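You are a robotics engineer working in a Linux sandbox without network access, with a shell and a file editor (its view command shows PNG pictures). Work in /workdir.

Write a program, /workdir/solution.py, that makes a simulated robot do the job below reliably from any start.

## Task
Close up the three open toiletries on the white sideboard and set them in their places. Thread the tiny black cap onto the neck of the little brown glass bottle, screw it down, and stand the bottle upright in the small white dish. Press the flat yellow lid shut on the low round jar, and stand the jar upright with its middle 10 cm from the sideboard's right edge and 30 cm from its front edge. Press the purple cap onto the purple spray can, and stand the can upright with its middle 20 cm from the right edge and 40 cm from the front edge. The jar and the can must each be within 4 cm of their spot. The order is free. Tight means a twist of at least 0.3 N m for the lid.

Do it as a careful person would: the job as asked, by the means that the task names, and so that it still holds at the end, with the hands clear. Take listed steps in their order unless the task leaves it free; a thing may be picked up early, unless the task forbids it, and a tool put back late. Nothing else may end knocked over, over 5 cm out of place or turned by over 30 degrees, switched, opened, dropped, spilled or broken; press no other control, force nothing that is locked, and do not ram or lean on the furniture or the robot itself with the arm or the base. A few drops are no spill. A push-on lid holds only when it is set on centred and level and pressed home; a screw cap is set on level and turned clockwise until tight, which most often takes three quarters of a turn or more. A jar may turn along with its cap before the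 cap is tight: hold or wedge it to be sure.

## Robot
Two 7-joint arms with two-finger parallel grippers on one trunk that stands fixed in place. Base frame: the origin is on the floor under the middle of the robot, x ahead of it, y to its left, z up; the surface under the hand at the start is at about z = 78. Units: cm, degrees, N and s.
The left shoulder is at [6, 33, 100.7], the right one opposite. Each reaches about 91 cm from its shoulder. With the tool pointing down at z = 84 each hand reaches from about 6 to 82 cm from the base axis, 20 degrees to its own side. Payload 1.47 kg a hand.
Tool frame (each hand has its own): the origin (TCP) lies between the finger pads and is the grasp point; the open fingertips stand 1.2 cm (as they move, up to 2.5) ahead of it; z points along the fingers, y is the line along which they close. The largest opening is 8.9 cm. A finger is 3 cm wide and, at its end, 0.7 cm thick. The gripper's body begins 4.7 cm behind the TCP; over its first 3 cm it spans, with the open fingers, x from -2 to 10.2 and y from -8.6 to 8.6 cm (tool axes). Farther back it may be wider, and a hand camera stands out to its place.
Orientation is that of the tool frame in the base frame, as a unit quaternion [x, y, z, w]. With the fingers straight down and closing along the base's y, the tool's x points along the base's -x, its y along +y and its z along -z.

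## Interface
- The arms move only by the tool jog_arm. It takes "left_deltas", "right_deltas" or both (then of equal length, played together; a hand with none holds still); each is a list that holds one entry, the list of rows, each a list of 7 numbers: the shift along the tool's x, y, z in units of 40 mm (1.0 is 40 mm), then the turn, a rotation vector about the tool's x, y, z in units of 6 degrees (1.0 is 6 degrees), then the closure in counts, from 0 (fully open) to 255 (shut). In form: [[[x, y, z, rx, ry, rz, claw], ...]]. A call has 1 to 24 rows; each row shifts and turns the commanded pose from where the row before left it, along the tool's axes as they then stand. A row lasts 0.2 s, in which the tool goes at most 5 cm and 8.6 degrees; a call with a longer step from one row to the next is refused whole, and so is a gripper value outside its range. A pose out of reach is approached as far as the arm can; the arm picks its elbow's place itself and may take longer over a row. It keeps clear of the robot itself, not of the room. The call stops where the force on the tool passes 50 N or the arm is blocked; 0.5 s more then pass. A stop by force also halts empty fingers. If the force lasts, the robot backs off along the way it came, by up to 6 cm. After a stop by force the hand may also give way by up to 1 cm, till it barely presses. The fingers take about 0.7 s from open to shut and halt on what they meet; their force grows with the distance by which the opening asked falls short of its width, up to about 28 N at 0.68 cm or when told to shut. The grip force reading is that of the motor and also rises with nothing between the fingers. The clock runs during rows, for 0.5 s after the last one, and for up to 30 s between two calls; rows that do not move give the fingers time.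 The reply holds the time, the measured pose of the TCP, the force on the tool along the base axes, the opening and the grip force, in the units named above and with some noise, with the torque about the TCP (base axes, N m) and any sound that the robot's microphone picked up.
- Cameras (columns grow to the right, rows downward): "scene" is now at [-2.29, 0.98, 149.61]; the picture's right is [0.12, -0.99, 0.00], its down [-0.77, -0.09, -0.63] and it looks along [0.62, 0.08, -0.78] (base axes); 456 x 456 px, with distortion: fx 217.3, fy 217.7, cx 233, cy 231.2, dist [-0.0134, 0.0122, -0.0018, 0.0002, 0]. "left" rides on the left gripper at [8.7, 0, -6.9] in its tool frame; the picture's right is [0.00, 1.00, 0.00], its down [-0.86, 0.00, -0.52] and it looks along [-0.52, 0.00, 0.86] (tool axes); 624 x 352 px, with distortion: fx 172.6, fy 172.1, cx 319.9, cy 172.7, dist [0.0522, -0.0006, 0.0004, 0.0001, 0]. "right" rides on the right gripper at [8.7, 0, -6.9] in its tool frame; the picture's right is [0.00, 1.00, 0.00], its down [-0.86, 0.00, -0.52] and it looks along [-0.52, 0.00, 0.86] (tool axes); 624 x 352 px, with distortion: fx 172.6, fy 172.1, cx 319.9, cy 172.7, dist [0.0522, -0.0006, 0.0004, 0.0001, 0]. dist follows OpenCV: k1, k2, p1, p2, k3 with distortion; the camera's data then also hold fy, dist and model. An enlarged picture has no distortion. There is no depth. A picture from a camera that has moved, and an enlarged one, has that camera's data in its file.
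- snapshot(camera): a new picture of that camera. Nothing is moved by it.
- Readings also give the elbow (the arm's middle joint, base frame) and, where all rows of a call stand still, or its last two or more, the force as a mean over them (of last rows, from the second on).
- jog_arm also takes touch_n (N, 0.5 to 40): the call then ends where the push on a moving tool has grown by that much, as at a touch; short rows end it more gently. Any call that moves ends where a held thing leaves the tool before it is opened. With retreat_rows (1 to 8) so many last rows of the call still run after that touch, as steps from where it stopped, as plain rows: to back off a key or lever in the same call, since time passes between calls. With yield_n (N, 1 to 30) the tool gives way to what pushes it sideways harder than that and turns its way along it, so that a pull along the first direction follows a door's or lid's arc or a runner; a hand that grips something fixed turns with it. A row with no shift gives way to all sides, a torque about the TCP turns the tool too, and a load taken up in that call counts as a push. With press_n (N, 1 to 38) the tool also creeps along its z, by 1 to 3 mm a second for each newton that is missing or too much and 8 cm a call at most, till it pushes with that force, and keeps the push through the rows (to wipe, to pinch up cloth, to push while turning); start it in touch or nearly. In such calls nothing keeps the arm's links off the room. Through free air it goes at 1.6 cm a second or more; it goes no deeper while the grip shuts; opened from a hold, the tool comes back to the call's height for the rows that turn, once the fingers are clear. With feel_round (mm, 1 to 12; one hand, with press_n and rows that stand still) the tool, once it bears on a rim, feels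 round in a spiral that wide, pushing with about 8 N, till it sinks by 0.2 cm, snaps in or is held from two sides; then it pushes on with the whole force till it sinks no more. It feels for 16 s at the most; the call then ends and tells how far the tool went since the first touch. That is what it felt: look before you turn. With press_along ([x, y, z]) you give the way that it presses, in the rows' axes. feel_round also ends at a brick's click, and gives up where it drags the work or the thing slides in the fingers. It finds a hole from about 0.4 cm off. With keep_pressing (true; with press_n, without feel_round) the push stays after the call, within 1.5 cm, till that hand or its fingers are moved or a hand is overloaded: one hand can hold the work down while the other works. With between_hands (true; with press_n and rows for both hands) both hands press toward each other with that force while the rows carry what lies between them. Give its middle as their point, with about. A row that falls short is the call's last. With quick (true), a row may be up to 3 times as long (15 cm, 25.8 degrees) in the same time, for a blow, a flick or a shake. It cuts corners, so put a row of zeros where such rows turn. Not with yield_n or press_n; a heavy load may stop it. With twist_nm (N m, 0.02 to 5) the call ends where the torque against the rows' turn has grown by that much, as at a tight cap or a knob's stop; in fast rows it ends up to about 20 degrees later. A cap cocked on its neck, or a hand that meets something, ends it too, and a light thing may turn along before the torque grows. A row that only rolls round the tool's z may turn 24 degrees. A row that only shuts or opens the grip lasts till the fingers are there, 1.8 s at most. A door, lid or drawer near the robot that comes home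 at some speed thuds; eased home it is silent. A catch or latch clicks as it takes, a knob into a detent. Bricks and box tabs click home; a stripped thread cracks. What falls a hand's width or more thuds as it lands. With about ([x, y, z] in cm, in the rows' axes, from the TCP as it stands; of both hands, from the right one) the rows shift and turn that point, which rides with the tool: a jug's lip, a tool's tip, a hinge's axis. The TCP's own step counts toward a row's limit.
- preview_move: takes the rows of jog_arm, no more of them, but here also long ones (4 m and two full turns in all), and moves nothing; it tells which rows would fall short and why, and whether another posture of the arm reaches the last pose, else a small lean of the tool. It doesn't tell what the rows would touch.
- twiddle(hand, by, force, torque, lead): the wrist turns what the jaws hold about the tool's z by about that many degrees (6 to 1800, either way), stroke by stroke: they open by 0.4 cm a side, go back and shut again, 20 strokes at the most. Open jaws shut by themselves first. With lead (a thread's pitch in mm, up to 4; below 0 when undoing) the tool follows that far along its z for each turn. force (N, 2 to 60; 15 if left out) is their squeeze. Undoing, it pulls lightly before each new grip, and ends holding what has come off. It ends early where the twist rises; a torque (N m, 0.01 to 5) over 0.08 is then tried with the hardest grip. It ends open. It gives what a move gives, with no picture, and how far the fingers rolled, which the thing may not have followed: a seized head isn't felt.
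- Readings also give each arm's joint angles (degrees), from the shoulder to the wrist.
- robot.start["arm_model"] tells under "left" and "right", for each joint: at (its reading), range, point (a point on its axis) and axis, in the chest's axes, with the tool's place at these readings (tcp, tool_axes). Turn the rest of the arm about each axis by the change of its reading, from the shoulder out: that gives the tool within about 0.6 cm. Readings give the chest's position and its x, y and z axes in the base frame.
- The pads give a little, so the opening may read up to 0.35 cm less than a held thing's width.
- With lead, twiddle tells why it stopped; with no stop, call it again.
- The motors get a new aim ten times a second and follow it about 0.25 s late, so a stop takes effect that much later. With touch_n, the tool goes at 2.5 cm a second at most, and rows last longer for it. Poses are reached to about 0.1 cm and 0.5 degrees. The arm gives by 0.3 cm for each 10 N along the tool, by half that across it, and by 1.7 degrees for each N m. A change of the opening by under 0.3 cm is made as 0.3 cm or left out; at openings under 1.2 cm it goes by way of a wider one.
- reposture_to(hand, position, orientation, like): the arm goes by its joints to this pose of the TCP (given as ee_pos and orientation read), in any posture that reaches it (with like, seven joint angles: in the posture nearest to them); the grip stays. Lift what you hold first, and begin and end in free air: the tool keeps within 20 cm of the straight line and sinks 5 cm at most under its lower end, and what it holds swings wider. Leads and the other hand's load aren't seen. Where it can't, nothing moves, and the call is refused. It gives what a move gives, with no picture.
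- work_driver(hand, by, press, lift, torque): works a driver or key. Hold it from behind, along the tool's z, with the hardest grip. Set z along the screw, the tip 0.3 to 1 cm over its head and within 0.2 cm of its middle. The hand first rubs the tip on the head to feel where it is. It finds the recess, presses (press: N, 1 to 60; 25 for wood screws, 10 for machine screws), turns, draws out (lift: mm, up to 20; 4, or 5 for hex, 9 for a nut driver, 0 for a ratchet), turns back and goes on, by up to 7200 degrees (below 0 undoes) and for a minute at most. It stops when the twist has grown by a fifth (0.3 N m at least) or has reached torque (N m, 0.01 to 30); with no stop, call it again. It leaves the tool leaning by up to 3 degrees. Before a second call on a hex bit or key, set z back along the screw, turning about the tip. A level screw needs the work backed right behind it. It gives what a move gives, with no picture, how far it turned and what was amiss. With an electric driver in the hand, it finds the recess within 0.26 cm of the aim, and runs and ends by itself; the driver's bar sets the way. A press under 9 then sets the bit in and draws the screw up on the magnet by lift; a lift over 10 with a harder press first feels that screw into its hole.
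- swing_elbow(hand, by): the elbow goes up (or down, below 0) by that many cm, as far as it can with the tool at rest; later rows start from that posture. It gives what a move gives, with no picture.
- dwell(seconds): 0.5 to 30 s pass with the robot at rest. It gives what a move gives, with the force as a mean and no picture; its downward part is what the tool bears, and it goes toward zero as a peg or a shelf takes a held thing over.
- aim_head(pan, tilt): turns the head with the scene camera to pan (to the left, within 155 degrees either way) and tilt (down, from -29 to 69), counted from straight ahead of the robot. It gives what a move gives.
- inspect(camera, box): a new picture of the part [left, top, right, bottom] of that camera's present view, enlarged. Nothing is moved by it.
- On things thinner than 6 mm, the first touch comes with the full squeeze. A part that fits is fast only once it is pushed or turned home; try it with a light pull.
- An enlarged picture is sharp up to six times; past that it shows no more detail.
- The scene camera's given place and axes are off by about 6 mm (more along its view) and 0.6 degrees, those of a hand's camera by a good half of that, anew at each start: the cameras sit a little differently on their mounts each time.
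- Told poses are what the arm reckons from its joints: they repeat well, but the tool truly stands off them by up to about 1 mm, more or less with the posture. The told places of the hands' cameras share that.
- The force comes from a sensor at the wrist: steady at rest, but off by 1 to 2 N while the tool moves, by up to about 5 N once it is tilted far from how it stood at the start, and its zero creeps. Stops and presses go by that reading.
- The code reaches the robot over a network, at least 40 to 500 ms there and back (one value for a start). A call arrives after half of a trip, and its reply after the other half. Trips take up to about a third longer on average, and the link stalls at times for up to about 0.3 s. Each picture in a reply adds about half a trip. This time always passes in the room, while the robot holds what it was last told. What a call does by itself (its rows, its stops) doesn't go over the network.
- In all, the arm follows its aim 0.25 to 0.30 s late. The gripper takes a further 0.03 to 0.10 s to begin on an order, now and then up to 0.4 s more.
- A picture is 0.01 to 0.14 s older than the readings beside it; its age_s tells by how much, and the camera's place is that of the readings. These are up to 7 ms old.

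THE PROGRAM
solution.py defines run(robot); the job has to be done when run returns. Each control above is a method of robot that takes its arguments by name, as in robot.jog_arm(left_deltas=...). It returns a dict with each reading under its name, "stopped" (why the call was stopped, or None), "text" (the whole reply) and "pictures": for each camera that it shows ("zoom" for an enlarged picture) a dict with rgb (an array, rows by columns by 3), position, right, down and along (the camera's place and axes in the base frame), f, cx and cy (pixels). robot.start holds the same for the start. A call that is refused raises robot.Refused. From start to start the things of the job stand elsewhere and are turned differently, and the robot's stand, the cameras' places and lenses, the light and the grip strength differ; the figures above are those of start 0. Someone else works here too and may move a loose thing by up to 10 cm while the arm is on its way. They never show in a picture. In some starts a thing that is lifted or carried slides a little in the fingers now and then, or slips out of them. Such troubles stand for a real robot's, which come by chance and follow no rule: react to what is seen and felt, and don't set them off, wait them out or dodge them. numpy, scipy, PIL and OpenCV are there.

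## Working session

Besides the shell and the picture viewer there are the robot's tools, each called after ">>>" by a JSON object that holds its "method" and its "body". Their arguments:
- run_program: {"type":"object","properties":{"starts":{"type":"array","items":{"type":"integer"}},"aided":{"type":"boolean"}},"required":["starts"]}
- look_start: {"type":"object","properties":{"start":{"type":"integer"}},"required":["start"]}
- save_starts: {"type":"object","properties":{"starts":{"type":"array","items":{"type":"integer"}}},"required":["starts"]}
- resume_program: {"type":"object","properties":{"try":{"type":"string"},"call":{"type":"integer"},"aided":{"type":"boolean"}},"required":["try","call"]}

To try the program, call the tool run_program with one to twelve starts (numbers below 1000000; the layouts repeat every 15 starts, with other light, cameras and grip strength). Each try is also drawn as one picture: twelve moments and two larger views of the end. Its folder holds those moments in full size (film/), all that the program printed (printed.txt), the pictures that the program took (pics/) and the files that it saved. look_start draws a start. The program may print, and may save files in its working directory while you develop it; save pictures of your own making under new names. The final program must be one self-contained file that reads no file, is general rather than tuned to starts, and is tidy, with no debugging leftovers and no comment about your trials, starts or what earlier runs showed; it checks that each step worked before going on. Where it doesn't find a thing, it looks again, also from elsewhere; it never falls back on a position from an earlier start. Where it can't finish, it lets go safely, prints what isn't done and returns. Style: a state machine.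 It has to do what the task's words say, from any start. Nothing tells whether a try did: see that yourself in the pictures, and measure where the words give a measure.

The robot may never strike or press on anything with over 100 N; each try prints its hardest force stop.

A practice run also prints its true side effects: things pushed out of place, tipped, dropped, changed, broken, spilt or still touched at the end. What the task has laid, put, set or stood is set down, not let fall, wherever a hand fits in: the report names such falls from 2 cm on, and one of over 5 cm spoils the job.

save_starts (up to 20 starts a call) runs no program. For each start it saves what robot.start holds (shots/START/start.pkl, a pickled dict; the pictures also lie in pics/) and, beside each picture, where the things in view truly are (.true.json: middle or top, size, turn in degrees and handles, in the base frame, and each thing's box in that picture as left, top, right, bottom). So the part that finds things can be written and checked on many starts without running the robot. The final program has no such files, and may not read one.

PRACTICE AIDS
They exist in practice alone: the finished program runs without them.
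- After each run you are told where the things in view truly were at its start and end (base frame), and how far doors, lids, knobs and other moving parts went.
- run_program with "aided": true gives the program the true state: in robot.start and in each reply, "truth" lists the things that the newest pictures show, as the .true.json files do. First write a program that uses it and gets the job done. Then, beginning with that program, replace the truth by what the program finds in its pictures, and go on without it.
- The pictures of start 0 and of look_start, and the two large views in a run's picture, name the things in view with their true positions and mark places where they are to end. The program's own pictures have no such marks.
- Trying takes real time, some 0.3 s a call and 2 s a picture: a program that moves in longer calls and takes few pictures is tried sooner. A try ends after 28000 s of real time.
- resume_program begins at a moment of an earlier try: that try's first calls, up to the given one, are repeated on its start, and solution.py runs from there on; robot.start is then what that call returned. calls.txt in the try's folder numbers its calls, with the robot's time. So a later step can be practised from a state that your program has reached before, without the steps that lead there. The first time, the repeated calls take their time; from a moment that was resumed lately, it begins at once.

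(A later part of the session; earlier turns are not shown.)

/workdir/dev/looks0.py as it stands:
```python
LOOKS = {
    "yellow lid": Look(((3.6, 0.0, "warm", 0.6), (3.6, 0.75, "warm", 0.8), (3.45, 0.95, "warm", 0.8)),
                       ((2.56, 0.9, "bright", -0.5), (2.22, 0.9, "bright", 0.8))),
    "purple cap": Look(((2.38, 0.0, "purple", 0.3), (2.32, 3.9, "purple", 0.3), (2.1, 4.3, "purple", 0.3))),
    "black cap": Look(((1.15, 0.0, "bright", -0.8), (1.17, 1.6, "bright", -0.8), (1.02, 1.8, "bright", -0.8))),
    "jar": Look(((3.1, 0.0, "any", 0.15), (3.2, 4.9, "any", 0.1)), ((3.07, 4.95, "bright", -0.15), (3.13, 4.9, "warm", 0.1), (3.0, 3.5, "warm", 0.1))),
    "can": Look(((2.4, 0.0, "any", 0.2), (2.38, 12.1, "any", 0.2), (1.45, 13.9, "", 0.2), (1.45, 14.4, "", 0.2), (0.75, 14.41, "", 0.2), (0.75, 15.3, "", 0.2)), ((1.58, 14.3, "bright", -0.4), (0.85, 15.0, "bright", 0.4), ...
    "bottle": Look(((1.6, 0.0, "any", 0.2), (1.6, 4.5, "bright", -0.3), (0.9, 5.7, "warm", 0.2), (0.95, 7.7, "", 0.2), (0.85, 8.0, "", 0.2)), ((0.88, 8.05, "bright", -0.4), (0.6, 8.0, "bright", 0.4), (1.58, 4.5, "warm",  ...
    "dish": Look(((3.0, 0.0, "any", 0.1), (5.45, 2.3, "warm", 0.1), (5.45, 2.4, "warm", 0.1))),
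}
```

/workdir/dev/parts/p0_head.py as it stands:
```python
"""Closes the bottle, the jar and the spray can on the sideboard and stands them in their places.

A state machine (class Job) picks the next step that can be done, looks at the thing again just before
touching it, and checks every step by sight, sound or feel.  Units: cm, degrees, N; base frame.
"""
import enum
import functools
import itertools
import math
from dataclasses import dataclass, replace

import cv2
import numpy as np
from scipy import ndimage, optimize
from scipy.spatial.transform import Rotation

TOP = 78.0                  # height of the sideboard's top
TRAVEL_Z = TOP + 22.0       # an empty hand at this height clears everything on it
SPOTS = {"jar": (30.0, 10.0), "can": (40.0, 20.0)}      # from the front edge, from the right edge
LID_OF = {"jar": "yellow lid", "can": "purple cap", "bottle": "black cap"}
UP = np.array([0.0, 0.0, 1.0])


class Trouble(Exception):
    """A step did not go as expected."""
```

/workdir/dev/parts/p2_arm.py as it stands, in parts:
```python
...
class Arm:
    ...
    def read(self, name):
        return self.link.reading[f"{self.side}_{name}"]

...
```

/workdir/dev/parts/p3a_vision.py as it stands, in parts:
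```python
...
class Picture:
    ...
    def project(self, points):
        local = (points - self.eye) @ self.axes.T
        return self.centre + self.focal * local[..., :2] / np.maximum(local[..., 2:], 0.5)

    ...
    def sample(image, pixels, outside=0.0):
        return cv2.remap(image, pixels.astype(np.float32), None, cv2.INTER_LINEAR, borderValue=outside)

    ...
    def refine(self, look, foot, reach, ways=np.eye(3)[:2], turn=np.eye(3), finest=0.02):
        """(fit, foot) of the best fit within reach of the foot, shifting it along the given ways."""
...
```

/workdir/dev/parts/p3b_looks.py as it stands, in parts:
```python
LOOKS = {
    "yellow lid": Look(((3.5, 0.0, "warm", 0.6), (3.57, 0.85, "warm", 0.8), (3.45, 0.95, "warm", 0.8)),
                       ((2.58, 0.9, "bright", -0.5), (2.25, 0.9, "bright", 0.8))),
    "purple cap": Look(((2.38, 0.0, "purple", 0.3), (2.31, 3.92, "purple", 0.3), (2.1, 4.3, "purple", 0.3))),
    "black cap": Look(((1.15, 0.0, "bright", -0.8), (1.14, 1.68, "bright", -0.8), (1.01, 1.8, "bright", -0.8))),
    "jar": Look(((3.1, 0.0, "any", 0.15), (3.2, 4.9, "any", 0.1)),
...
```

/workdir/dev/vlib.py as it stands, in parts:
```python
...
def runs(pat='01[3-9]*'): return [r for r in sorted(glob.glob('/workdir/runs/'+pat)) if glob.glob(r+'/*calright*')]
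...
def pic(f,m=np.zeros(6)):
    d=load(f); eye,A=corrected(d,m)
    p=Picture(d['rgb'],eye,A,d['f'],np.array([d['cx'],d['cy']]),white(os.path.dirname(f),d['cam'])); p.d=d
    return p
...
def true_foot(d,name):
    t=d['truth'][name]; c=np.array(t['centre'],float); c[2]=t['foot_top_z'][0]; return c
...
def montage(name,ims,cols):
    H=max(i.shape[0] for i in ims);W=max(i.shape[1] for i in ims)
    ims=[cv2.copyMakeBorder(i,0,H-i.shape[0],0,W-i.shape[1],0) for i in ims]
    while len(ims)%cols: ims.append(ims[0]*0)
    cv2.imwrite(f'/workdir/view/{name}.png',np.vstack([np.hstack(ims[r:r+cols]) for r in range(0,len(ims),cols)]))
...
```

```bash
cd /workdir/dev; cat vlib.py t_cal.py t_glob.py; cat tile2.py; ls ../runs | tail -40
```

```text
import glob,pickle,os,sys,time
P='/workdir/dev/parts/'
exec(''.join(open(P+n).read() for n in ('p0_head.py','p1_things.py','p2_arm.py','p3a_vision.py')))
if os.path.exists(P+'p3b_looks.py'): exec(open(P+'p3b_looks.py').read())
else: exec(open('/workdir/dev/looks0.py').read())
def runs(pat='01[3-9]*'): return [r for r in sorted(glob.glob('/workdir/runs/'+pat)) if glob.glob(r+'/*calright*')]
def load(f): return pickle.load(open(f,'rb'))
_w={}
def white_of(rgb):
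    px=rgb.reshape(-1,3)[::7].astype(float); l=px.mean(1)
    lo,hi=np.percentile(l,[50,90]); return np.median(px[(l>=lo)&(l<=hi)],0)
def white(run,cam):
    if (run,cam) not in _w:
        f=sorted(glob.glob(run+('/*scene.pkl' if cam=='scene' else f'/*cal{cam}*')))[0]
        _w[run,cam]=white_of(load(f)['rgb'])
    return _w[run,cam]
def corrected(d,m):
    A=np.array([d['right'],d['down'],d['along']],float); U,_,V=np.linalg.svd(A); A=U@V
    return np.array(d['position'],float)+m[:3]@A, Rotation.from_rotvec(np.radians(m[3:6])).as_matrix()@A
def pic(f,m=np.zeros(6)):
    d=load(f); eye,A=corrected(d,m)
    p=Picture(d['rgb'],eye,A,d['f'],np.array([d['cx'],d['cy']]),white(os.path.dirname(f),d['cam'])); p.d=d
    return p
HT={'yellow lid':0.95,'purple cap':4.3,'black cap':1.8,'jar':4.9,'can':15.4,'bottle':8.0,'dish':2.4}
def true_foot(d,name):
    t=d['truth'][name]; c=np.array(t['centre'],float); c[2]=t['foot_top_z'][0]; return c
def draw(p,look,foot,turn=np.eye(3),im=None,col=(0,0,255),sc=1):
    if im is None:
        im=p.d['rgb'][:,:,::-1].astype(float); im=(np.clip(im*200/np.percentile(im,90)/255,0,1)**0.8*255).astype(np.uint8).copy()
        im=cv2.resize(im,None,fx=sc,fy=sc,interpolation=cv2.INTER_CUBIC)
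    pts,n,c,s=look.edges((p.eye-foot)@turn)
    for u,v in (p.project(foot+pts@turn.T)+0.5)*sc-0.5:
        if abs(u)<1e4 and abs(v)<1e4: cv2.circle(im,(int(u*16),int(v*16)),12,col,-1,cv2.LINE_AA,4)
    return im
def montage(name,ims,cols):
    H=max(i.shape[0] for i in ims);W=max(i.shape[1] for i in ims)
    ims=[cv2.copyMakeBorder(i,0,H-i.shape[0],0,W-i.shape[1],0) for i in ims]
    while len(ims)%cols: ims.append(ims[0]*0)
    cv2.imwrite(f'/workdir/view/{name}.png',np.vstack([np.hstack(ims[r:r+cols]) for r in range(0,len(ims),cols)]))
def crop(im,p,look,foot,size=380,pad=0.12,sc=1):
    uv=p.project(foot+look.edges(p.eye-foot)[0])*sc; c=(uv.min(0)+uv.max(0))/2; h=(uv.max(0)-uv.min(0)).max()*(0.5+pad)
    s=size/(2*h); return cv2.warpAffine(im,np.array([[s,0,size/2-s*c[0]],[0,s,size/2-s*c[1]]]),(size,size),flags=cv2.INTER_AREA)
exec(open('/workdir/dev/vlib.py').read())
L=LOOKS['yellow lid']; RING=L
out={}; ims=[]
for run in runs():
  for cam in ('left','right'):
    obs=[]
    for f in sorted(glob.glob(run+f'/*cal{cam}*')):
        p=pic(f); tf=true_foot(p.d,'yellow lid'); tf[2]=78
        ray=(tf+0.9*UP-p.eye); ray/=np.linalg.norm(ray)
        s,foot=p.refine(RING,tf,1.2)
        s,foot=p.refine(RING,foot,0.3,np.array([[1,0,0],[0,1,0],ray*6]),finest=0.005)
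        obs.append((p.d,p.axes@(foot+0.9*UP-p.eye),s))
        if len(ims)<6: ims.append(crop(draw(p,L,foot,sc=2),p,L,foot,500,sc=2))
    def res(x):
        r=[]
        for d,loc,s in obs:
            eye,A=corrected(d,x[:6]); q=A@(np.array([*x[6:8],78.9])-eye)
            r+=list((q[:2]/q[2]-loc[:2]/loc[2])*q[2]/0.03)+[(q[2]-loc[2])/(0.004*q[2])]
        return np.r_[r,x[:6]/0.4]
    x=optimize.least_squares(res,np.r_[np.zeros(6),tf[:2]],loss="soft_l1",f_scale=2).x
    ratio=[np.linalg.norm(np.array([*x[6:8],78.9])-corrected(d,x[:6])[0])/np.linalg.norm(loc) for d,loc,s in obs]
    out[run,cam]=x[:6]
    print(run[-8:],cam[0],x[:6].round(2),'err',(x[6:]-tf[:2]).round(2),'rms %.3f'%(0.03*np.sqrt(np.mean(res(x)[:-6]**2))),np.round(ratio,3),'%.2f'%min(o[2] for o in obs))
pickle.dump(out,open('/workdir/dev/mounts.pkl','wb')); montage('a',ims,3)
exec(open('/workdir/dev/vlib.py').read())
def peaks(p,look,z,area,n=4):
    found=[]
    off=np.array(list(itertools.product(np.arange(0,12,0.4),repeat=2)))
    for x in np.arange(area[0],area[1],12):
        for y in np.arange(area[2],area[3],12):
            feet=np.c_[off+[x,y],np.full(len(off),z)]; feet=feet[(feet[:,0]<area[1])&(feet[:,1]<area[3])]
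            f=p.match(look,feet,0.4); found.append(np.c_[f,feet])
    F=np.vstack(found); out=[]
    for k in range(n):
        b=F[np.argmax(F[:,0])]; out.append(p.refine(look,b[1:],0.45,finest=0.08)); F=F[np.linalg.norm(F[:,1:3]-b[1:3],axis=1)>3]
    return out
res={}; t0=time.time()
for run in runs('01[456]*'):
    fs=sorted(glob.glob(run+'/*scene.pkl'))
    for f in fs[:1]+fs[1:][-1:]:
        p=pic(f); T=p.d['truth']; y=true_foot(load(fs[0]),'yellow lid'); area=(y[0]-9.5,y[0]+53,y[1]-18,y[1]+65)
        for name in (['yellow lid','purple cap','black cap','jar','can','bottle','dish'] if f==fs[0] else ['closed jar','closed can','closed bottle','dish']):
            tf=true_foot(p.d,name.replace('closed ',''))
            pk=peaks(p,LOOKS[name],78.8 if name=='closed bottle' else 78,area)
            good=[q for q in pk if np.linalg.norm(q[1][:2]-tf[:2])<2.8]; bad=[q for q in pk if np.linalg.norm(q[1][:2]-tf[:2])>=2.8]
            b=max(bad,key=lambda q:q[0]); near=min(T,key=lambda n:np.linalg.norm(np.array(T[n].get('centre',[0,0,0])[:2])-b[1][:2]))
            res.setdefault(name,[]).append((max([q[0] for q in good]+[0]),b[0],near,run[-6:]))
for n,r in res.items():
    g=np.array([x[0] for x in r]); b=np.array([x[1] for x in r]); w=np.argsort(g-b)[:3]
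    print(f'{n:14s} true min {g.min():.2f} med {np.median(g):.2f} | false max {b.max():.2f} med {np.median(b):.2f} |',[(round(g[i],2).item(),round(b[i],2).item(),r[i][2],r[i][3]) for i in w])
print(time.time()-t0)
import sys,pickle,numpy as np,cv2
out=sys.argv[1]; cols=int(sys.argv[2]); sc=float(sys.argv[3])
ims=[]
for f in sys.argv[4:]:
    im=pickle.load(open(f,'rb'))['rgb'][:,:,::-1].copy() if f.endswith('.pkl') else cv2.imread(f)
    g=200/max(np.percentile(im,90),1); im=(np.clip(im*g/255,0,1)**0.8*255).astype(np.uint8)
    im=cv2.resize(im,None,fx=sc,fy=sc,interpolation=cv2.INTER_AREA)
    cv2.putText(im,f.split('/')[-2].split('start')[-1]+':'+f.split('/')[-1].rsplit('.',1)[0],(3,12),0,0.4,(0,0,255),1)
    ims.append(im)
H=max(i.shape[0] for i in ims);W=max(i.shape[1] for i in ims)
ims=[cv2.copyMakeBorder(i,0,H-i.shape[0],0,W-i.shape[1],0) for i in ims]
while len(ims)%cols: ims.append(ims[0]*0)
cv2.imwrite('/workdir/view/'+out+'.png',np.vstack([np.hstack(ims[r:r+cols]) for r in range(0,len(ims),cols)]))
006_start7
007_start7
008_start7
009_start7
010_start7
011_start0
011_start1
011_start2
011_start3
012_start2
013_start0
013_start1
013_start2
013_start3
014_start0
014_start4
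014_start5
014_start6
014_start7
014_start8
015_start0
015_start10
015_start11
015_start12
015_start13
015_start14
015_start16
015_start17
015_start18
015_start23
015_start30
015_start9
016_start104
016_start215
016_start23
016_start326
016_start437
016_start548
016_start659
016_start760
```

```bash
cd /workdir; ls runs/016_start104; ls runs/016_start104/pics | head -20; cat runs/016_start104/printed.txt | head -40; ls shots/0 shots/0/pics
```

```text
001_scene.pkl
002_calleft_yellowlid.pkl
003_calleft_yellowlid.pkl
004_calleft_yellowlid.pkl
005_calleft_yellowlid.pkl
006_calleft_yellowlid.pkl
007_calleft_yellowlid.pkl
008_calright_yellowlid.pkl
009_calright_yellowlid.pkl
010_calright_yellowlid.pkl
011_calright_yellowlid.pkl
012_calright_yellowlid.pkl
013_calright_yellowlid.pkl
014_high_purplecap.pkl
015_low_purplecap.pkl
016_heldtaken_purplecap.pkl
017_heldlifted_purplecap.pkl
018_heldcarried_purplecap.pkl
019_under_can.pkl
020_heldview_purplecap.pkl
021_closed_closedcan.pkl
022_high_closedcan.pkl
023_low_closedcan.pkl
024_heldlifted_closedcan.pkl
025_heldcarried_closedcan.pkl
026_set_closedcan.pkl
027_high_yellowlid.pkl
028_low_yellowlid.pkl
029_heldtaken_yellowlid.pkl
030_heldlifted_yellowlid.pkl
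031_heldcarried_yellowlid.pkl
032_under_jar.pkl
033_heldview_yellowlid.pkl
034_closed_closedjar.pkl
035_high_closedjar.pkl
036_low_closedjar.pkl
037_heldlifted_closedjar.pkl
038_heldcarried_closedjar.pkl
039_set_closedjar.pkl
040_high_bottle.pkl
041_low_bottle.pkl
042_heldlifted_bottle.pkl
043_heldcarried_bottle.pkl
044_set_bottle.pkl
045_high_blackcap.pkl
046_low_blackcap.pkl
047_heldtaken_blackcap.pkl
048_heldlifted_blackcap.pkl
049_heldcarried_blackcap.pkl
050_hold_bottle.pkl
051_under_bottle.pkl
052_heldview_blackcap.pkl
053_screwed_closedbottle.pkl
054_released_closedbottle.pkl
055_high_closedbottle.pkl
056_low_closedbottle.pkl
057_heldlifted_closedbottle.pkl
058_heldcarried_closedbottle.pkl
059_set_closedbottle.pkl
060_scene.pkl
calls.txt
film
film.png
log.txt
pics
printed.txt
solution.py
000_left.json
000_left.png
000_right.json
000_right.png
000_scene.json
000_scene.png
008_scene.json
008_scene.png
009_zoom.json
009_zoom.png
013_zoom.json
013_zoom.png
016_zoom.json
016_zoom.png
018_zoom.json
018_zoom.png
021_zoom.json
021_zoom.png
023_zoom.json
023_zoom.png
  elbow [28.9, 26.31, 118.49] [15.8, 43.2, 2.1, 105.6, 99.0, 71.3, -148.9]
done 407.2
shots/0:
pics
start.pkl

shots/0/pics:
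000_left.json
000_left.png
000_left.true.json
000_right.json
000_right.png
000_right.true.json
000_scene.json
000_scene.png
000_scene.true.json
```

```bash
cd /workdir; python dev/tile2.py a 6 0.42 runs/016_start104/0{14,15,16,17,18,19,20,21,22,23,24,25,26,27,28,29,30,31,32,33,34,35,36,37}_*.pkl; python dev/tile2.py b 6 0.42 runs/016_start104/0{38,39,40,41,42,43,44,45,46,47,48,49,50,51,52,53,54,55,56,57,58,59}_*.pkl; python dev/tile2.py c 2 1.0 runs/016_start104/001_scene.pkl runs/016_start104/060_scene.pkl runs/016_start659/001_scene.pkl runs/016_start659/*[5-9]?_scene.pkl; python -c "
import cv2
for n in 'abc': print(cv2.imread(f'/workdir/view/{n}.png').shape)"
```

```text
(588, 1572, 3)
(588, 1572, 3)
(912, 912, 3)
```

View /workdir/view/a.png

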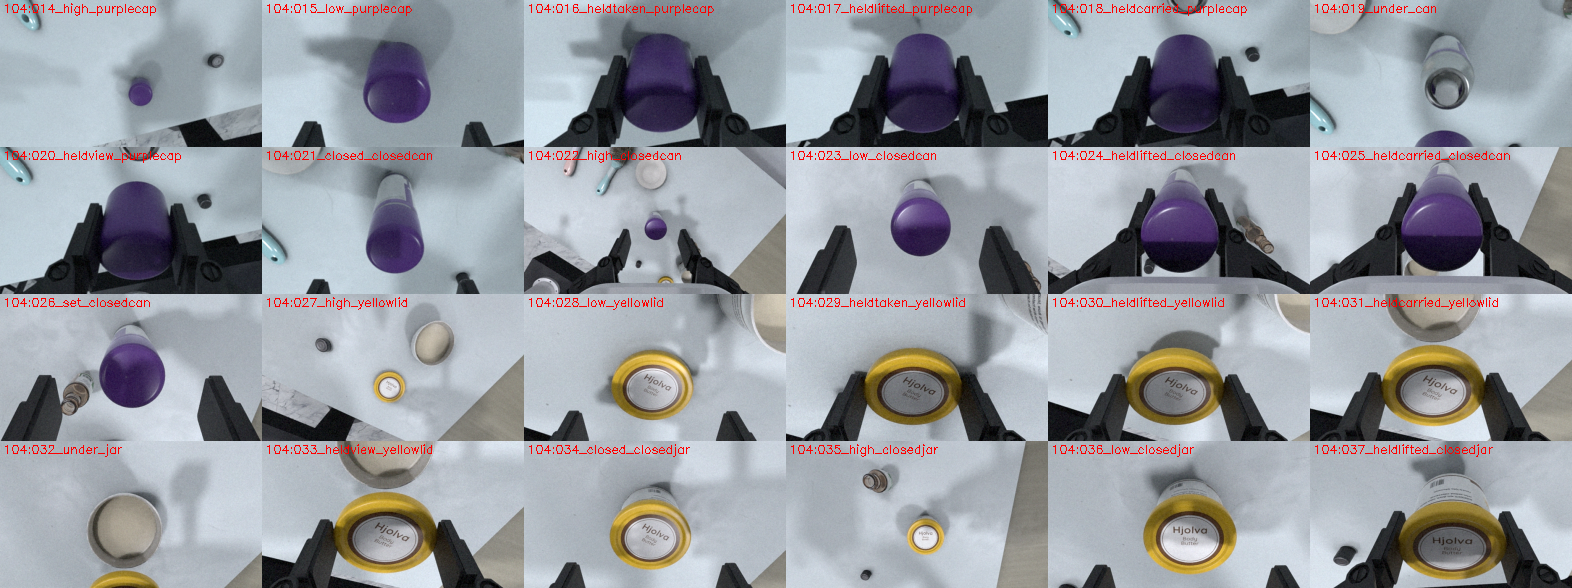

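View /workdir/view/b.png

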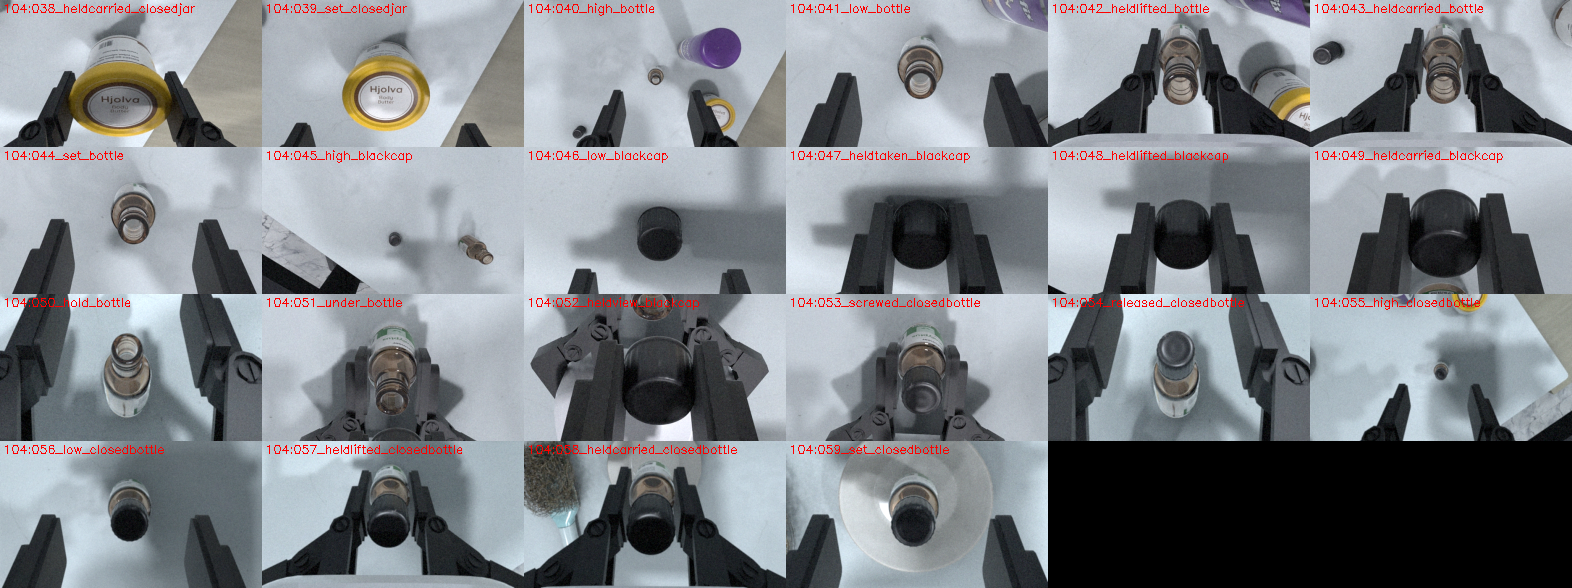

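View /workdir/view/c.png

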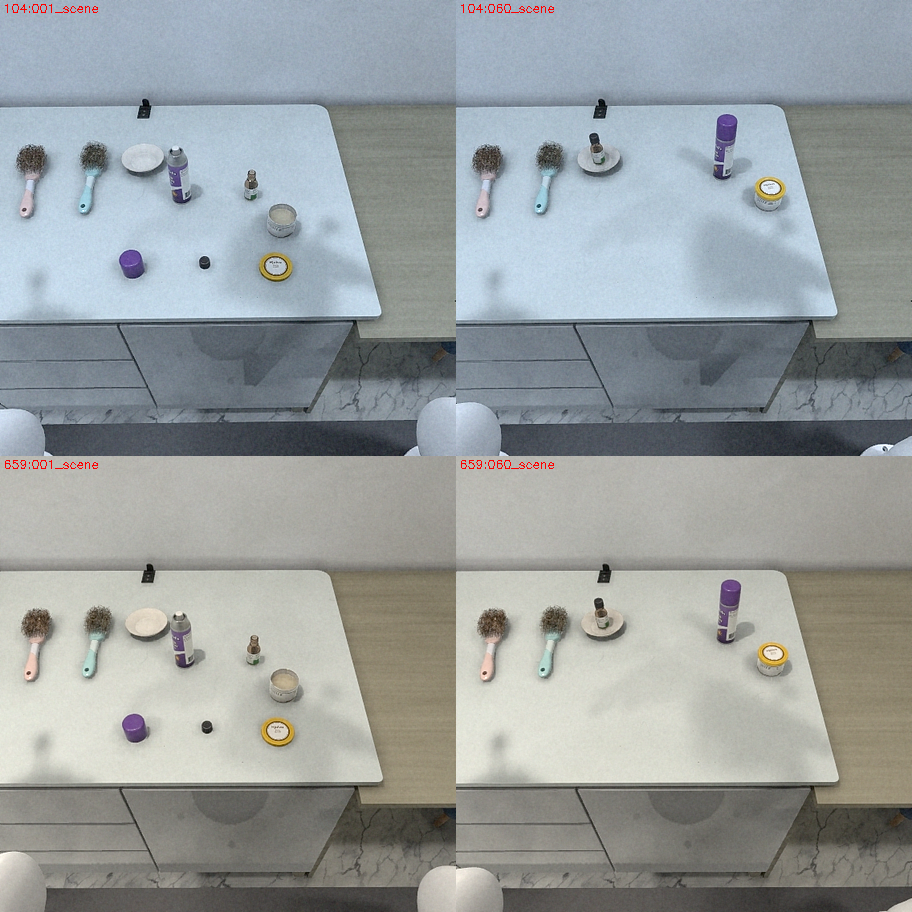

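```bash
cd /workdir/dev; cat > t_off.py <<'E'
exec(open('/workdir/dev/vlib.py').read())
for run in runs('01[456]*'):
    fs=sorted(glob.glob(run+'/*scene.pkl'))
    for f in fs[:1]+fs[1:][-1:]:
        p=pic(f); out=[]
        for name in (['yellow lid','purple cap','black cap','jar','can','bottle','dish'] if f==fs[0] else ['closed jar','closed can','closed bottle','dish']):
            tf=true_foot(p.d,name.replace('closed ',''))
            s,ft=p.refine(LOOKS[name],tf,3.6,finest=0.08)
            out.append(f"{name[-6:]} {s:.2f} {ft[0]-tf[0]:+.1f},{ft[1]-tf[1]:+.1f}")
        print(run[-6:],' | '.join(out))
E
python t_off.py
```

```text
start0 ow lid 0.60 +0.0,+0.4 | le cap 0.55 +0.0,+0.1 | ck cap 0.74 +0.0,+0.2 | jar 0.63 -0.1,+0.5 | can 0.50 +0.1,+0.1 | bottle 0.52 -0.1,+0.2 | dish 0.63 -0.4,+0.3
start4 ow lid 0.60 -0.1,-1.0 | le cap 0.53 +0.2,-1.1 | ck cap 0.70 +0.1,-1.1 | jar 0.61 +0.0,-1.1 | can 0.47 +0.2,-1.1 | bottle 0.49 +0.1,-1.0 | dish 0.62 -0.1,-1.4
start4 ed jar 0.53 -0.1,-1.0 | ed can 0.51 -0.2,-1.1 | bottle 0.59 -0.2,-1.4 | dish 0.61 -0.1,-1.4
start5 ow lid 0.64 +1.8,-1.0 | le cap 0.57 +1.6,-0.8 | ck cap 0.73 +1.7,-0.9 | jar 0.62 +2.0,-0.9 | can 0.50 +1.9,-0.8 | bottle 0.52 +1.7,-0.7 | dish 0.54 +2.0,-0.7
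start5 ed jar 0.55 +2.2,-1.0 | ed can 0.50 +2.1,-0.8 | bottle 0.57 +2.0,-0.6 | dish 0.58 +1.9,-0.7
start6 ow lid 0.63 -0.1,+0.9 | le cap 0.57 -0.1,+0.5 | ck cap 0.75 -0.1,+0.7 | jar 0.60 -0.2,+0.9 | can 0.50 -0.1,+0.5 | bottle 0.55 -0.4,+0.6 | dish 0.58 -0.8,+0.8
start6 ed jar 0.56 -0.4,+1.1 | ed can 0.49 -0.9,+1.1 | bottle 0.61 -1.0,+0.8 | dish 0.60 -0.9,+0.8
start7 ow lid 0.64 -0.8,+0.4 | le cap 0.58 -0.8,-0.2 | ck cap 0.76 -0.8,+0.1 | jar 0.62 -0.9,+0.4 | can 0.52 -1.2,-0.1 | bottle 0.56 -1.1,+0.1 | dish 0.62 -1.6,+0.2
start7 ed jar 0.58 -1.1,+0.6 | ed can 0.49 -1.5,+0.5 | bottle 0.63 -1.7,+0.2 | dish 0.61 -1.8,+0.2
start8 ow lid 0.61 +1.6,-0.2 | le cap 0.60 +1.7,+0.3 | ck cap 0.76 +1.7,+0.1 | jar 0.64 +2.2,-0.1 | can 0.60 +2.1,+0.4 | bottle 0.54 +2.2,+0.2 | dish 0.55 +2.0,+0.3
start8 ed jar 0.54 +2.3,-0.4 | ed can 0.61 +2.5,-0.1 | bottle 0.62 +2.5,+0.4 | dish 0.55 +2.1,+0.3
start0 ow lid 0.60 +0.1,+0.4 | le cap 0.56 +0.1,+0.1 | ck cap 0.74 +0.0,+0.2 | jar 0.62 +0.0,+0.4 | can 0.51 +0.1,+0.1 | bottle 0.50 -0.1,+0.2 | dish 0.64 -0.4,+0.3
start0 ed jar 0.54 -0.1,+0.5 | ed can 0.48 -0.4,+0.4 | bottle 0.60 -0.4,+0.2 | dish 0.62 -0.3,+0.3
tart10 ow lid 0.60 +0.1,-0.1 | le cap 0.55 +0.0,+0.2 | ck cap 0.71 +0.1,+0.1 | jar 0.63 +0.5,+0.0 | can 0.54 +0.1,+0.6 | bottle 0.50 +0.4,+0.2 | dish 0.56 +0.4,+0.2
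tart10 ed jar 0.53 +0.5,+0.0 | ed can 0.57 +0.5,+0.2 | bottle 0.60 +0.5,+0.3 | dish 0.59 +0.4,+0.3
tart11 ow lid 0.62 +0.4,-0.4 | le cap 0.52 +0.3,-0.5 | ck cap 0.72 +0.4,-0.5 | jar 0.61 +0.6,-0.3 | can 0.49 +0.4,-0.4 | bottle 0.52 +0.4,-0.2 | dish 0.65 +0.5,-0.2
tart11 ed jar 0.55 +0.4,-0.2 | ed can 0.54 +0.3,-0.1 | bottle 0.56 +0.3,-0.2 | dish 0.64 +0.5,-0.2
tart12 ow lid 0.67 -0.8,-1.0 | le cap 0.58 -0.8,-0.8 | ck cap 0.74 -0.8,-0.9 | jar 0.65 -0.4,-1.1 | can 0.51 -0.4,-0.8 | bottle 0.56 -0.8,-0.9 | dish 0.53 -1.1,-1.0
tart12 ed jar 0.60 -0.4,-1.2 | ed can 0.60 -0.5,-1.0 | bottle 0.57 -0.9,-1.0 | dish 0.57 -1.1,-1.0
tart13 ow lid 0.70 +0.6,-0.4 | le cap 0.60 +0.8,-0.6 | ck cap 0.79 +0.8,-0.5 | jar 0.65 +0.8,-0.5 | can 0.55 +0.8,-0.6 | bottle 0.56 +0.7,-0.6 | dish 0.57 +0.5,-0.8
tart13 ed jar 0.65 +0.6,-0.5 | ed can 0.52 +0.5,-0.6 | bottle 0.65 +0.6,-0.8 | dish 0.53 +0.5,-0.9
tart14 ow lid 0.70 +0.3,-0.4 | le cap 0.64 +0.1,-0.1 | ck cap 0.79 +0.2,-0.2 | jar 0.59 +0.6,-0.4 | can 0.56 +0.8,+0.1 | bottle 0.57 +0.7,-0.2 | dish 0.67 +0.4,+0.2
tart14 ed jar 0.65 +0.8,-0.4 | ed can 0.59 +0.7,-0.2 | bottle 0.63 +0.3,+0.2 | dish 0.68 +0.4,+0.2
tart16 ow lid 0.54 -0.4,-0.2 | le cap 0.54 -0.3,-0.4 | ck cap 0.72 -0.4,-0.3 | jar 0.53 -0.4,-0.2 | can 0.51 -0.2,-0.4 | bottle 0.44 -0.5,-0.2 | dish 0.54 -0.7,-0.2
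tart16 ed jar 0.48 -0.4,-0.2 | ed can 0.53 -0.6,-0.2 | bottle 0.58 -0.6,-0.2 | dish 0.56 -0.7,-0.2
tart17 ow lid 0.69 +0.3,+0.2 | le cap 0.61 +0.2,+0.1 | ck cap 0.78 +0.2,+0.2 | jar 0.64 +0.3,+0.4 | can 0.52 +0.3,+0.2 | bottle 0.55 +0.1,+0.2 | dish 0.57 -0.3,+0.2
tart17 ed jar 0.64 +0.1,+0.4 | ed can 0.53 -0.1,+0.4 | bottle 0.66 -0.3,+0.3 | dish 0.59 -0.3,+0.2
tart18 ow lid 0.53 +2.1,+1.0 | le cap 0.56 +2.2,+1.1 | ck cap 0.72 +2.1,+1.0 | jar 0.58 +2.4,+1.0 | can 0.54 +2.0,+1.1 | bottle 0.52 +2.1,+1.0 | dish 0.53 +2.8,+1.1
tart18 ed jar 0.47 +2.7,+1.0 | ed can 0.56 +2.7,+1.1 | bottle 0.58 +2.7,+1.1 | dish 0.56 +2.6,+1.1
tart23 ow lid 0.61 +0.5,-0.4 | le cap 0.58 +0.5,-0.2 | ck cap 0.75 +0.5,-0.4 | jar 0.64 +1.0,-0.5 | can 0.59 +0.8,-0.1 | bottle 0.53 +0.8,-0.3 | dish 0.55 +0.9,-0.1
tart30 ow lid 0.57 -0.8,+0.1 | le cap 0.56 -0.7,+0.0 | ck cap 0.72 -0.8,+0.0 | jar 0.61 -0.8,+0.2 | can 0.48 -0.6,-0.1 | bottle 0.49 -0.8,+0.0 | dish 0.63 -1.2,+0.1
tart30 ed jar 0.51 -0.9,+0.3 | ed can 0.48 -1.2,+0.2 | bottle 0.60 -1.2,+0.0 | dish 0.62 -1.2,+0.1
start9 ow lid 0.68 -0.1,-1.0 | le cap 0.60 +0.1,-1.0 | ck cap 0.76 +0.0,-1.0 | jar 0.63 +0.0,-1.1 | can 0.55 +0.2,-1.0 | bottle 0.50 -0.1,-1.1 | dish 0.58 +0.0,-1.2
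start9 ed jar 0.64 -0.1,-1.1 | ed can 0.57 -0.2,-1.1 | bottle 0.59 -0.2,-1.2 | dish 0.60 -0.1,-1.2
art104 ow lid 0.66 +0.5,+0.1 | le cap 0.61 +0.1,+0.1 | ck cap 0.77 +0.3,+0.1 | jar 0.59 +0.5,+0.2 | can 0.53 +0.6,+0.4 | bottle 0.53 +0.5,+0.3 | dish 0.69 +0.5,+0.5
art104 ed jar 0.59 +0.8,+0.2 | ed can 0.56 +0.5,+0.4 | bottle 0.61 +0.4,+0.5 | dish 0.69 +0.5,+0.6
art215 ow lid 0.66 +0.1,+1.0 | le cap 0.57 +0.5,+1.0 | ck cap 0.73 +0.3,+1.0 | jar 0.63 +0.3,+1.0 | can 0.51 +0.5,+0.9 | bottle 0.53 +0.5,+1.0 | dish 0.57 +0.6,+1.0
art215 ed jar 0.59 -0.1,+1.0 | ed can 0.50 +0.1,+0.8 | bottle 0.55 +0.6,+0.9 | dish 0.59 +0.6,+0.9
tart23 ow lid 0.61 +0.6,-0.4 | le cap 0.58 +0.5,-0.2 | ck cap 0.75 +0.5,-0.4 | jar 0.63 +0.9,-0.4 | can 0.58 +0.8,-0.1 | bottle 0.53 +0.8,-0.2 | dish 0.56 +0.9,-0.2
tart23 ed jar 0.54 +1.0,-0.5 | ed can 0.59 +1.1,-0.4 | bottle 0.59 +0.9,-0.1 | dish 0.56 +1.0,-0.1
art326 ow lid 0.66 -0.3,+0.5 | le cap 0.56 +0.1,-0.1 | ck cap 0.76 -0.1,+0.2 | jar 0.60 -0.4,+0.4 | can 0.47 -0.1,-0.4 | bottle 0.57 -0.8,+0.4 | dish 0.61 -1.1,+0.0
art326 ed jar 0.60 -0.8,+0.7 | ed can 0.49 -1.1,+0.4 | bottle 0.55 -1.1,-0.1 | dish 0.63 -1.1,+0.0
art437 ow lid 0.68 -0.1,-0.7 | le cap 0.59 +0.3,-0.3 | ck cap 0.77 +0.1,-0.5 | jar 0.63 +0.2,-0.8 | can 0.54 +0.8,-0.3 | bottle 0.55 +0.1,-0.5 | dish 0.53 +0.3,-0.6
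art437 ed jar 0.62 +0.1,-1.0 | ed can 0.54 +0.3,-0.9 | bottle 0.63 +0.3,-0.7 | dish 0.55 +0.3,-0.8
art548 ow lid 0.69 +1.5,-0.4 | le cap 0.62 +1.9,-0.5 | ck cap 0.79 +1.7,-0.5 | jar 0.64 +1.8,-0.6 | can 0.62 +2.0,-0.5 | bottle 0.57 +1.8,-0.7 | dish 0.55 +1.9,-0.8
art548 ed jar 0.62 +1.6,-0.7 | ed can 0.60 +1.6,-0.8 | bottle 0.63 +2.2,-0.8 | dish 0.55 +1.9,-0.8
art659 ow lid 0.62 -2.0,-0.1 | le cap 0.56 -2.0,-0.7 | ck cap 0.75 -2.0,-0.4 | jar 0.60 -2.1,+0.0 | can 0.49 -2.6,-0.5 | bottle 0.55 -2.5,-0.1 | dish 0.55 -3.2,-0.8
art659 ed jar 0.57 -2.5,+0.3 | ed can 0.49 -3.0,+0.1 | bottle 0.62 -3.2,-0.7 | dish 0.55 -3.2,-0.8
art760 ow lid 0.65 -0.6,+1.4 | le cap 0.56 -0.8,+1.0 | ck cap 0.75 -0.7,+1.2 | jar 0.60 -0.7,+1.6 | can 0.53 -0.8,+1.0 | bottle 0.52 -1.0,+1.4 | dish 0.58 -1.4,+1.9
art760 ed jar 0.60 -0.8,+1.9 | ed can 0.53 -1.2,+1.9 | bottle 0.60 -1.5,+1.9 | dish 0.60 -1.3,+1.9
```

```bash
cd /workdir/dev; cat > t_top.py <<'E'
exec(open('/workdir/dev/vlib.py').read())
ims=[]
R=runs('01[456]*')
for run in R[::5]:
    f=sorted(glob.glob(run+'/*scene.pkl'))[0]; p=pic(f)
    tf=true_foot(p.d,'yellow lid'); s,ft=p.refine(LOOKS['yellow lid'],tf,3.6,finest=0.05); off=ft-tf
    F,E=tf[0]-11.2,tf[1]-20
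    xs=np.arange(-3,3.01,0.25)
    g=np.array([[[F+x+off[0],E+y+off[1],78] for y in np.arange(5,60,1.)] for x in xs])
    prof=np.median(p.sample(p.cues['bright'],p.project(g)),1)
    print(run[-5:],'F',round(F,1),' '.join(f'{v*100:.0f}' for v in prof-prof[-1]))
    g=np.array([[[F+y+off[0],E+x+off[1],78] for y in np.arange(5,45,1.)] for x in xs])
    prof=np.median(p.sample(p.cues['bright'],p.project(g)),1)
    print('      E',round(E,1),' '.join(f'{v*100:.0f}' for v in prof-prof[-1]))
    g=np.array([[[x,y,78] for y in np.arange(60,-55,-0.4)] for x in np.arange(105,20,-0.4)])
    uv=p.project(g)
    b=p.sample(p.cues['bright'],uv); w=p.sample(p.cues['warm'],uv); u=p.sample(p.cues['purple'],uv)
    ims+= [cv2.cvtColor(np.clip(x,0,255).astype(np.uint8),cv2.COLOR_GRAY2BGR) for x in (200+b*150,np.hypot(w,u)*1000)]
montage('a',ims,4)
E
python t_top.py
```

```text
tart0 F 34.8 -76 -77 -76 -80 -77 -53 -92 -133 -118 -63 -66 -41 3 1 1 1 1 1 -0 -0 0 0 0 -0 0
      E -30.0 -45 -44 -45 -45 -47 -47 -48 -49 -51 -53 -54 -55 -60 -30 1 1 1 1 1 1 1 1 0 0 0
tart8 F 34.8 -79 -80 -83 -59 -60 -107 -129 -88 -62 -67 -35 5 1 1 1 2 1 1 2 2 1 0 0 0 0
      E -30.0 -46 -47 -48 -49 -50 -51 -54 -55 -56 -59 -56 -15 3 0 -0 -0 0 1 0 0 0 -0 -0 -0 0
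art13 F 29.8 -79 -79 -81 -81 -86 -77 -74 -122 -135 -76 -66 -54 2 -1 -0 -1 -0 -0 -0 -1 -1 0 -0 -0 0
      E -35.0 -47 -48 -48 -49 -50 -52 -52 -53 -54 -55 -61 -54 -2 1 -1 -0 -0 -0 0 -0 0 0 -0 0 0
art23 F 34.8 -70 -71 -75 -66 -58 -91 -130 -102 -56 -61 -34 -1 0 -0 0 -0 0 0 -0 -0 -0 -0 -0 -0 0
      E -30.0 -46 -45 -45 -47 -47 -48 -49 -52 -54 -56 -59 -28 4 2 1 1 1 1 1 1 1 1 1 0 0
art23 F 34.8 -70 -72 -73 -68 -62 -101 -139 -106 -57 -63 -31 3 1 -0 0 1 0 0 0 0 0 0 1 0 0
      E -30.0 -45 -45 -45 -47 -47 -48 -50 -53 -54 -55 -57 -22 4 1 1 1 1 1 1 1 1 1 1 1 0
rt760 F 24.8 -80 -79 -79 -79 -81 -79 -73 -105 -136 -105 -75 -52 -4 0 -1 -0 -0 -1 -0 -0 -0 -0 -0 -0 0
      E -40.0 -47 -47 -47 -47 -47 -48 -49 -49 -50 -52 -53 -54 -57 -58 -32 -0 0 -0 -0 0 0 0 -0 -0 0
```

View /workdir/view/a.png

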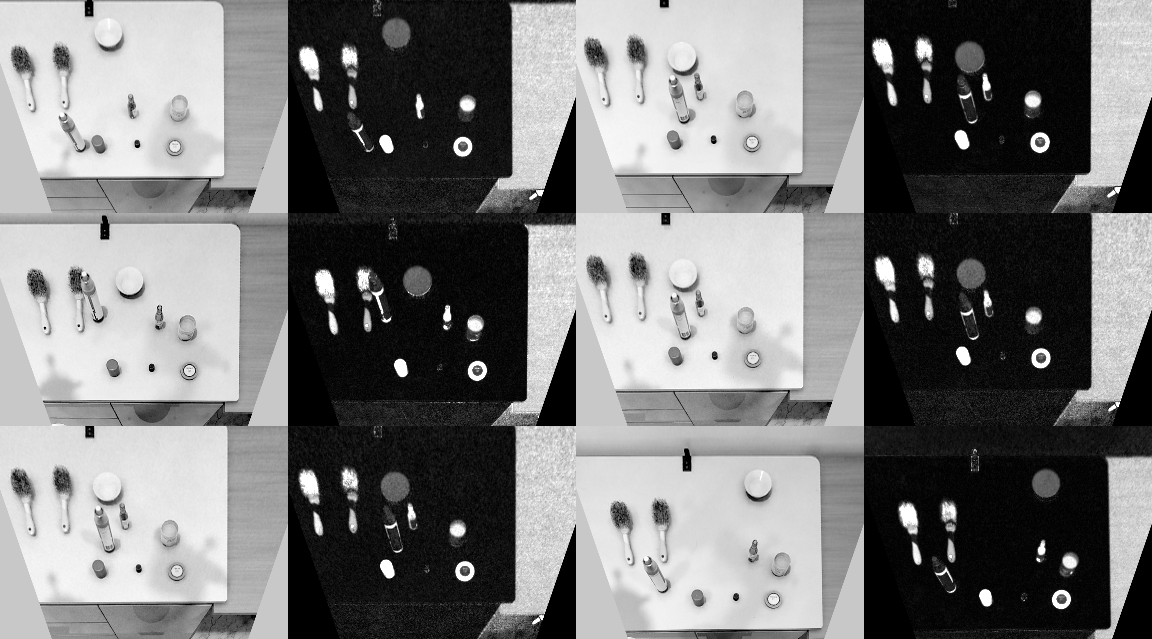

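```bash
cd /workdir/dev; cat > t_anch.py <<'E'
exec(open('/workdir/dev/vlib.py').read())
res={}
for run in runs('01[456]*'):
    f=sorted(glob.glob(run+'/*scene.pkl'))[0]; p=pic(f)
    seen={}; true={}
    for name in ['yellow lid','purple cap','black cap','jar','can','bottle','dish']:
        true[name]=true_foot(p.d,name); true[name][2]=78
        seen[name]=p.refine(LOOKS[name],true[name],3.6,finest=0.04)[1]
    for share in (0,0.5,0.7,1.0):
        a=seen['yellow lid']-p.eye; b=true['yellow lid']-p.eye
        rv=np.cross(a,b)/np.linalg.norm(a)/np.linalg.norm(b)*share
        R=Rotation.from_rotvec(rv).as_matrix()
        def drop(v): return p.eye+v*(78-p.eye[2])/v[2]
        sh=true['yellow lid']-drop(R@a)
        for n in seen: res.setdefault((share,n),[]).append((drop(R@(seen[n]-p.eye))+sh-true[n])[:2])
for k,v in res.items():
    v=np.array(v)
    if k[1]!='yellow lid': print(k,'mean',v.mean(0).round(2),'sd',v.std(0).round(2),'max %.2f'%np.linalg.norm(v,axis=1).max())
E
python t_anch.py
```

```text
(0, 'purple cap') mean [ 0.04 -0.05] sd [0.19 0.3 ] max 0.71
(0, 'black cap') mean [ 0.01 -0.05] sd [0.1  0.15] max 0.37
(0, 'jar') mean [0.13 0.02] sd [0.19 0.09] max 0.53
(0, 'can') mean [ 0.14 -0.02] sd [0.29 0.37] max 0.92
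(0, 'bottle') mean [-0.02  0.02] sd [0.29 0.19] max 0.68
(0, 'dish') mean [-0.13  0.03] sd [0.5  0.34] max 1.44
(0.5, 'purple cap') mean [ 0.05 -0.07] sd [0.19 0.27] max 0.68
(0.5, 'black cap') mean [ 0.02 -0.06] sd [0.1  0.13] max 0.35
(0.5, 'jar') mean [0.11 0.02] sd [0.15 0.09] max 0.37
(0.5, 'can') mean [ 0.13 -0.04] sd [0.25 0.35] max 0.92
(0.5, 'bottle') mean [-0.04 -0.01] sd [0.23 0.19] max 0.49
(0.5, 'dish') mean [-0.15  0.02] sd [0.36 0.31] max 0.87
(0.7, 'purple cap') mean [ 0.05 -0.08] sd [0.19 0.26] max 0.66
(0.7, 'black cap') mean [ 0.02 -0.06] sd [0.1  0.13] max 0.34
(0.7, 'jar') mean [0.11 0.02] sd [0.14 0.09] max 0.36
(0.7, 'can') mean [ 0.13 -0.05] sd [0.24 0.34] max 0.94
(0.7, 'bottle') mean [-0.05 -0.02] sd [0.22 0.19] max 0.48
(0.7, 'dish') mean [-0.16  0.01] sd [0.34 0.32] max 0.85
(1.0, 'purple cap') mean [ 0.05 -0.08] sd [0.19 0.26] max 0.64
(1.0, 'black cap') mean [ 0.02 -0.06] sd [0.1  0.12] max 0.32
(1.0, 'jar') mean [0.1  0.02] sd [0.14 0.09] max 0.39
(1.0, 'can') mean [ 0.13 -0.06] sd [0.23 0.35] max 0.98
(1.0, 'bottle') mean [-0.07 -0.03] sd [0.21 0.2 ] max 0.55
(1.0, 'dish') mean [-0.17  0.  ] sd [0.35 0.34] max 0.92
```

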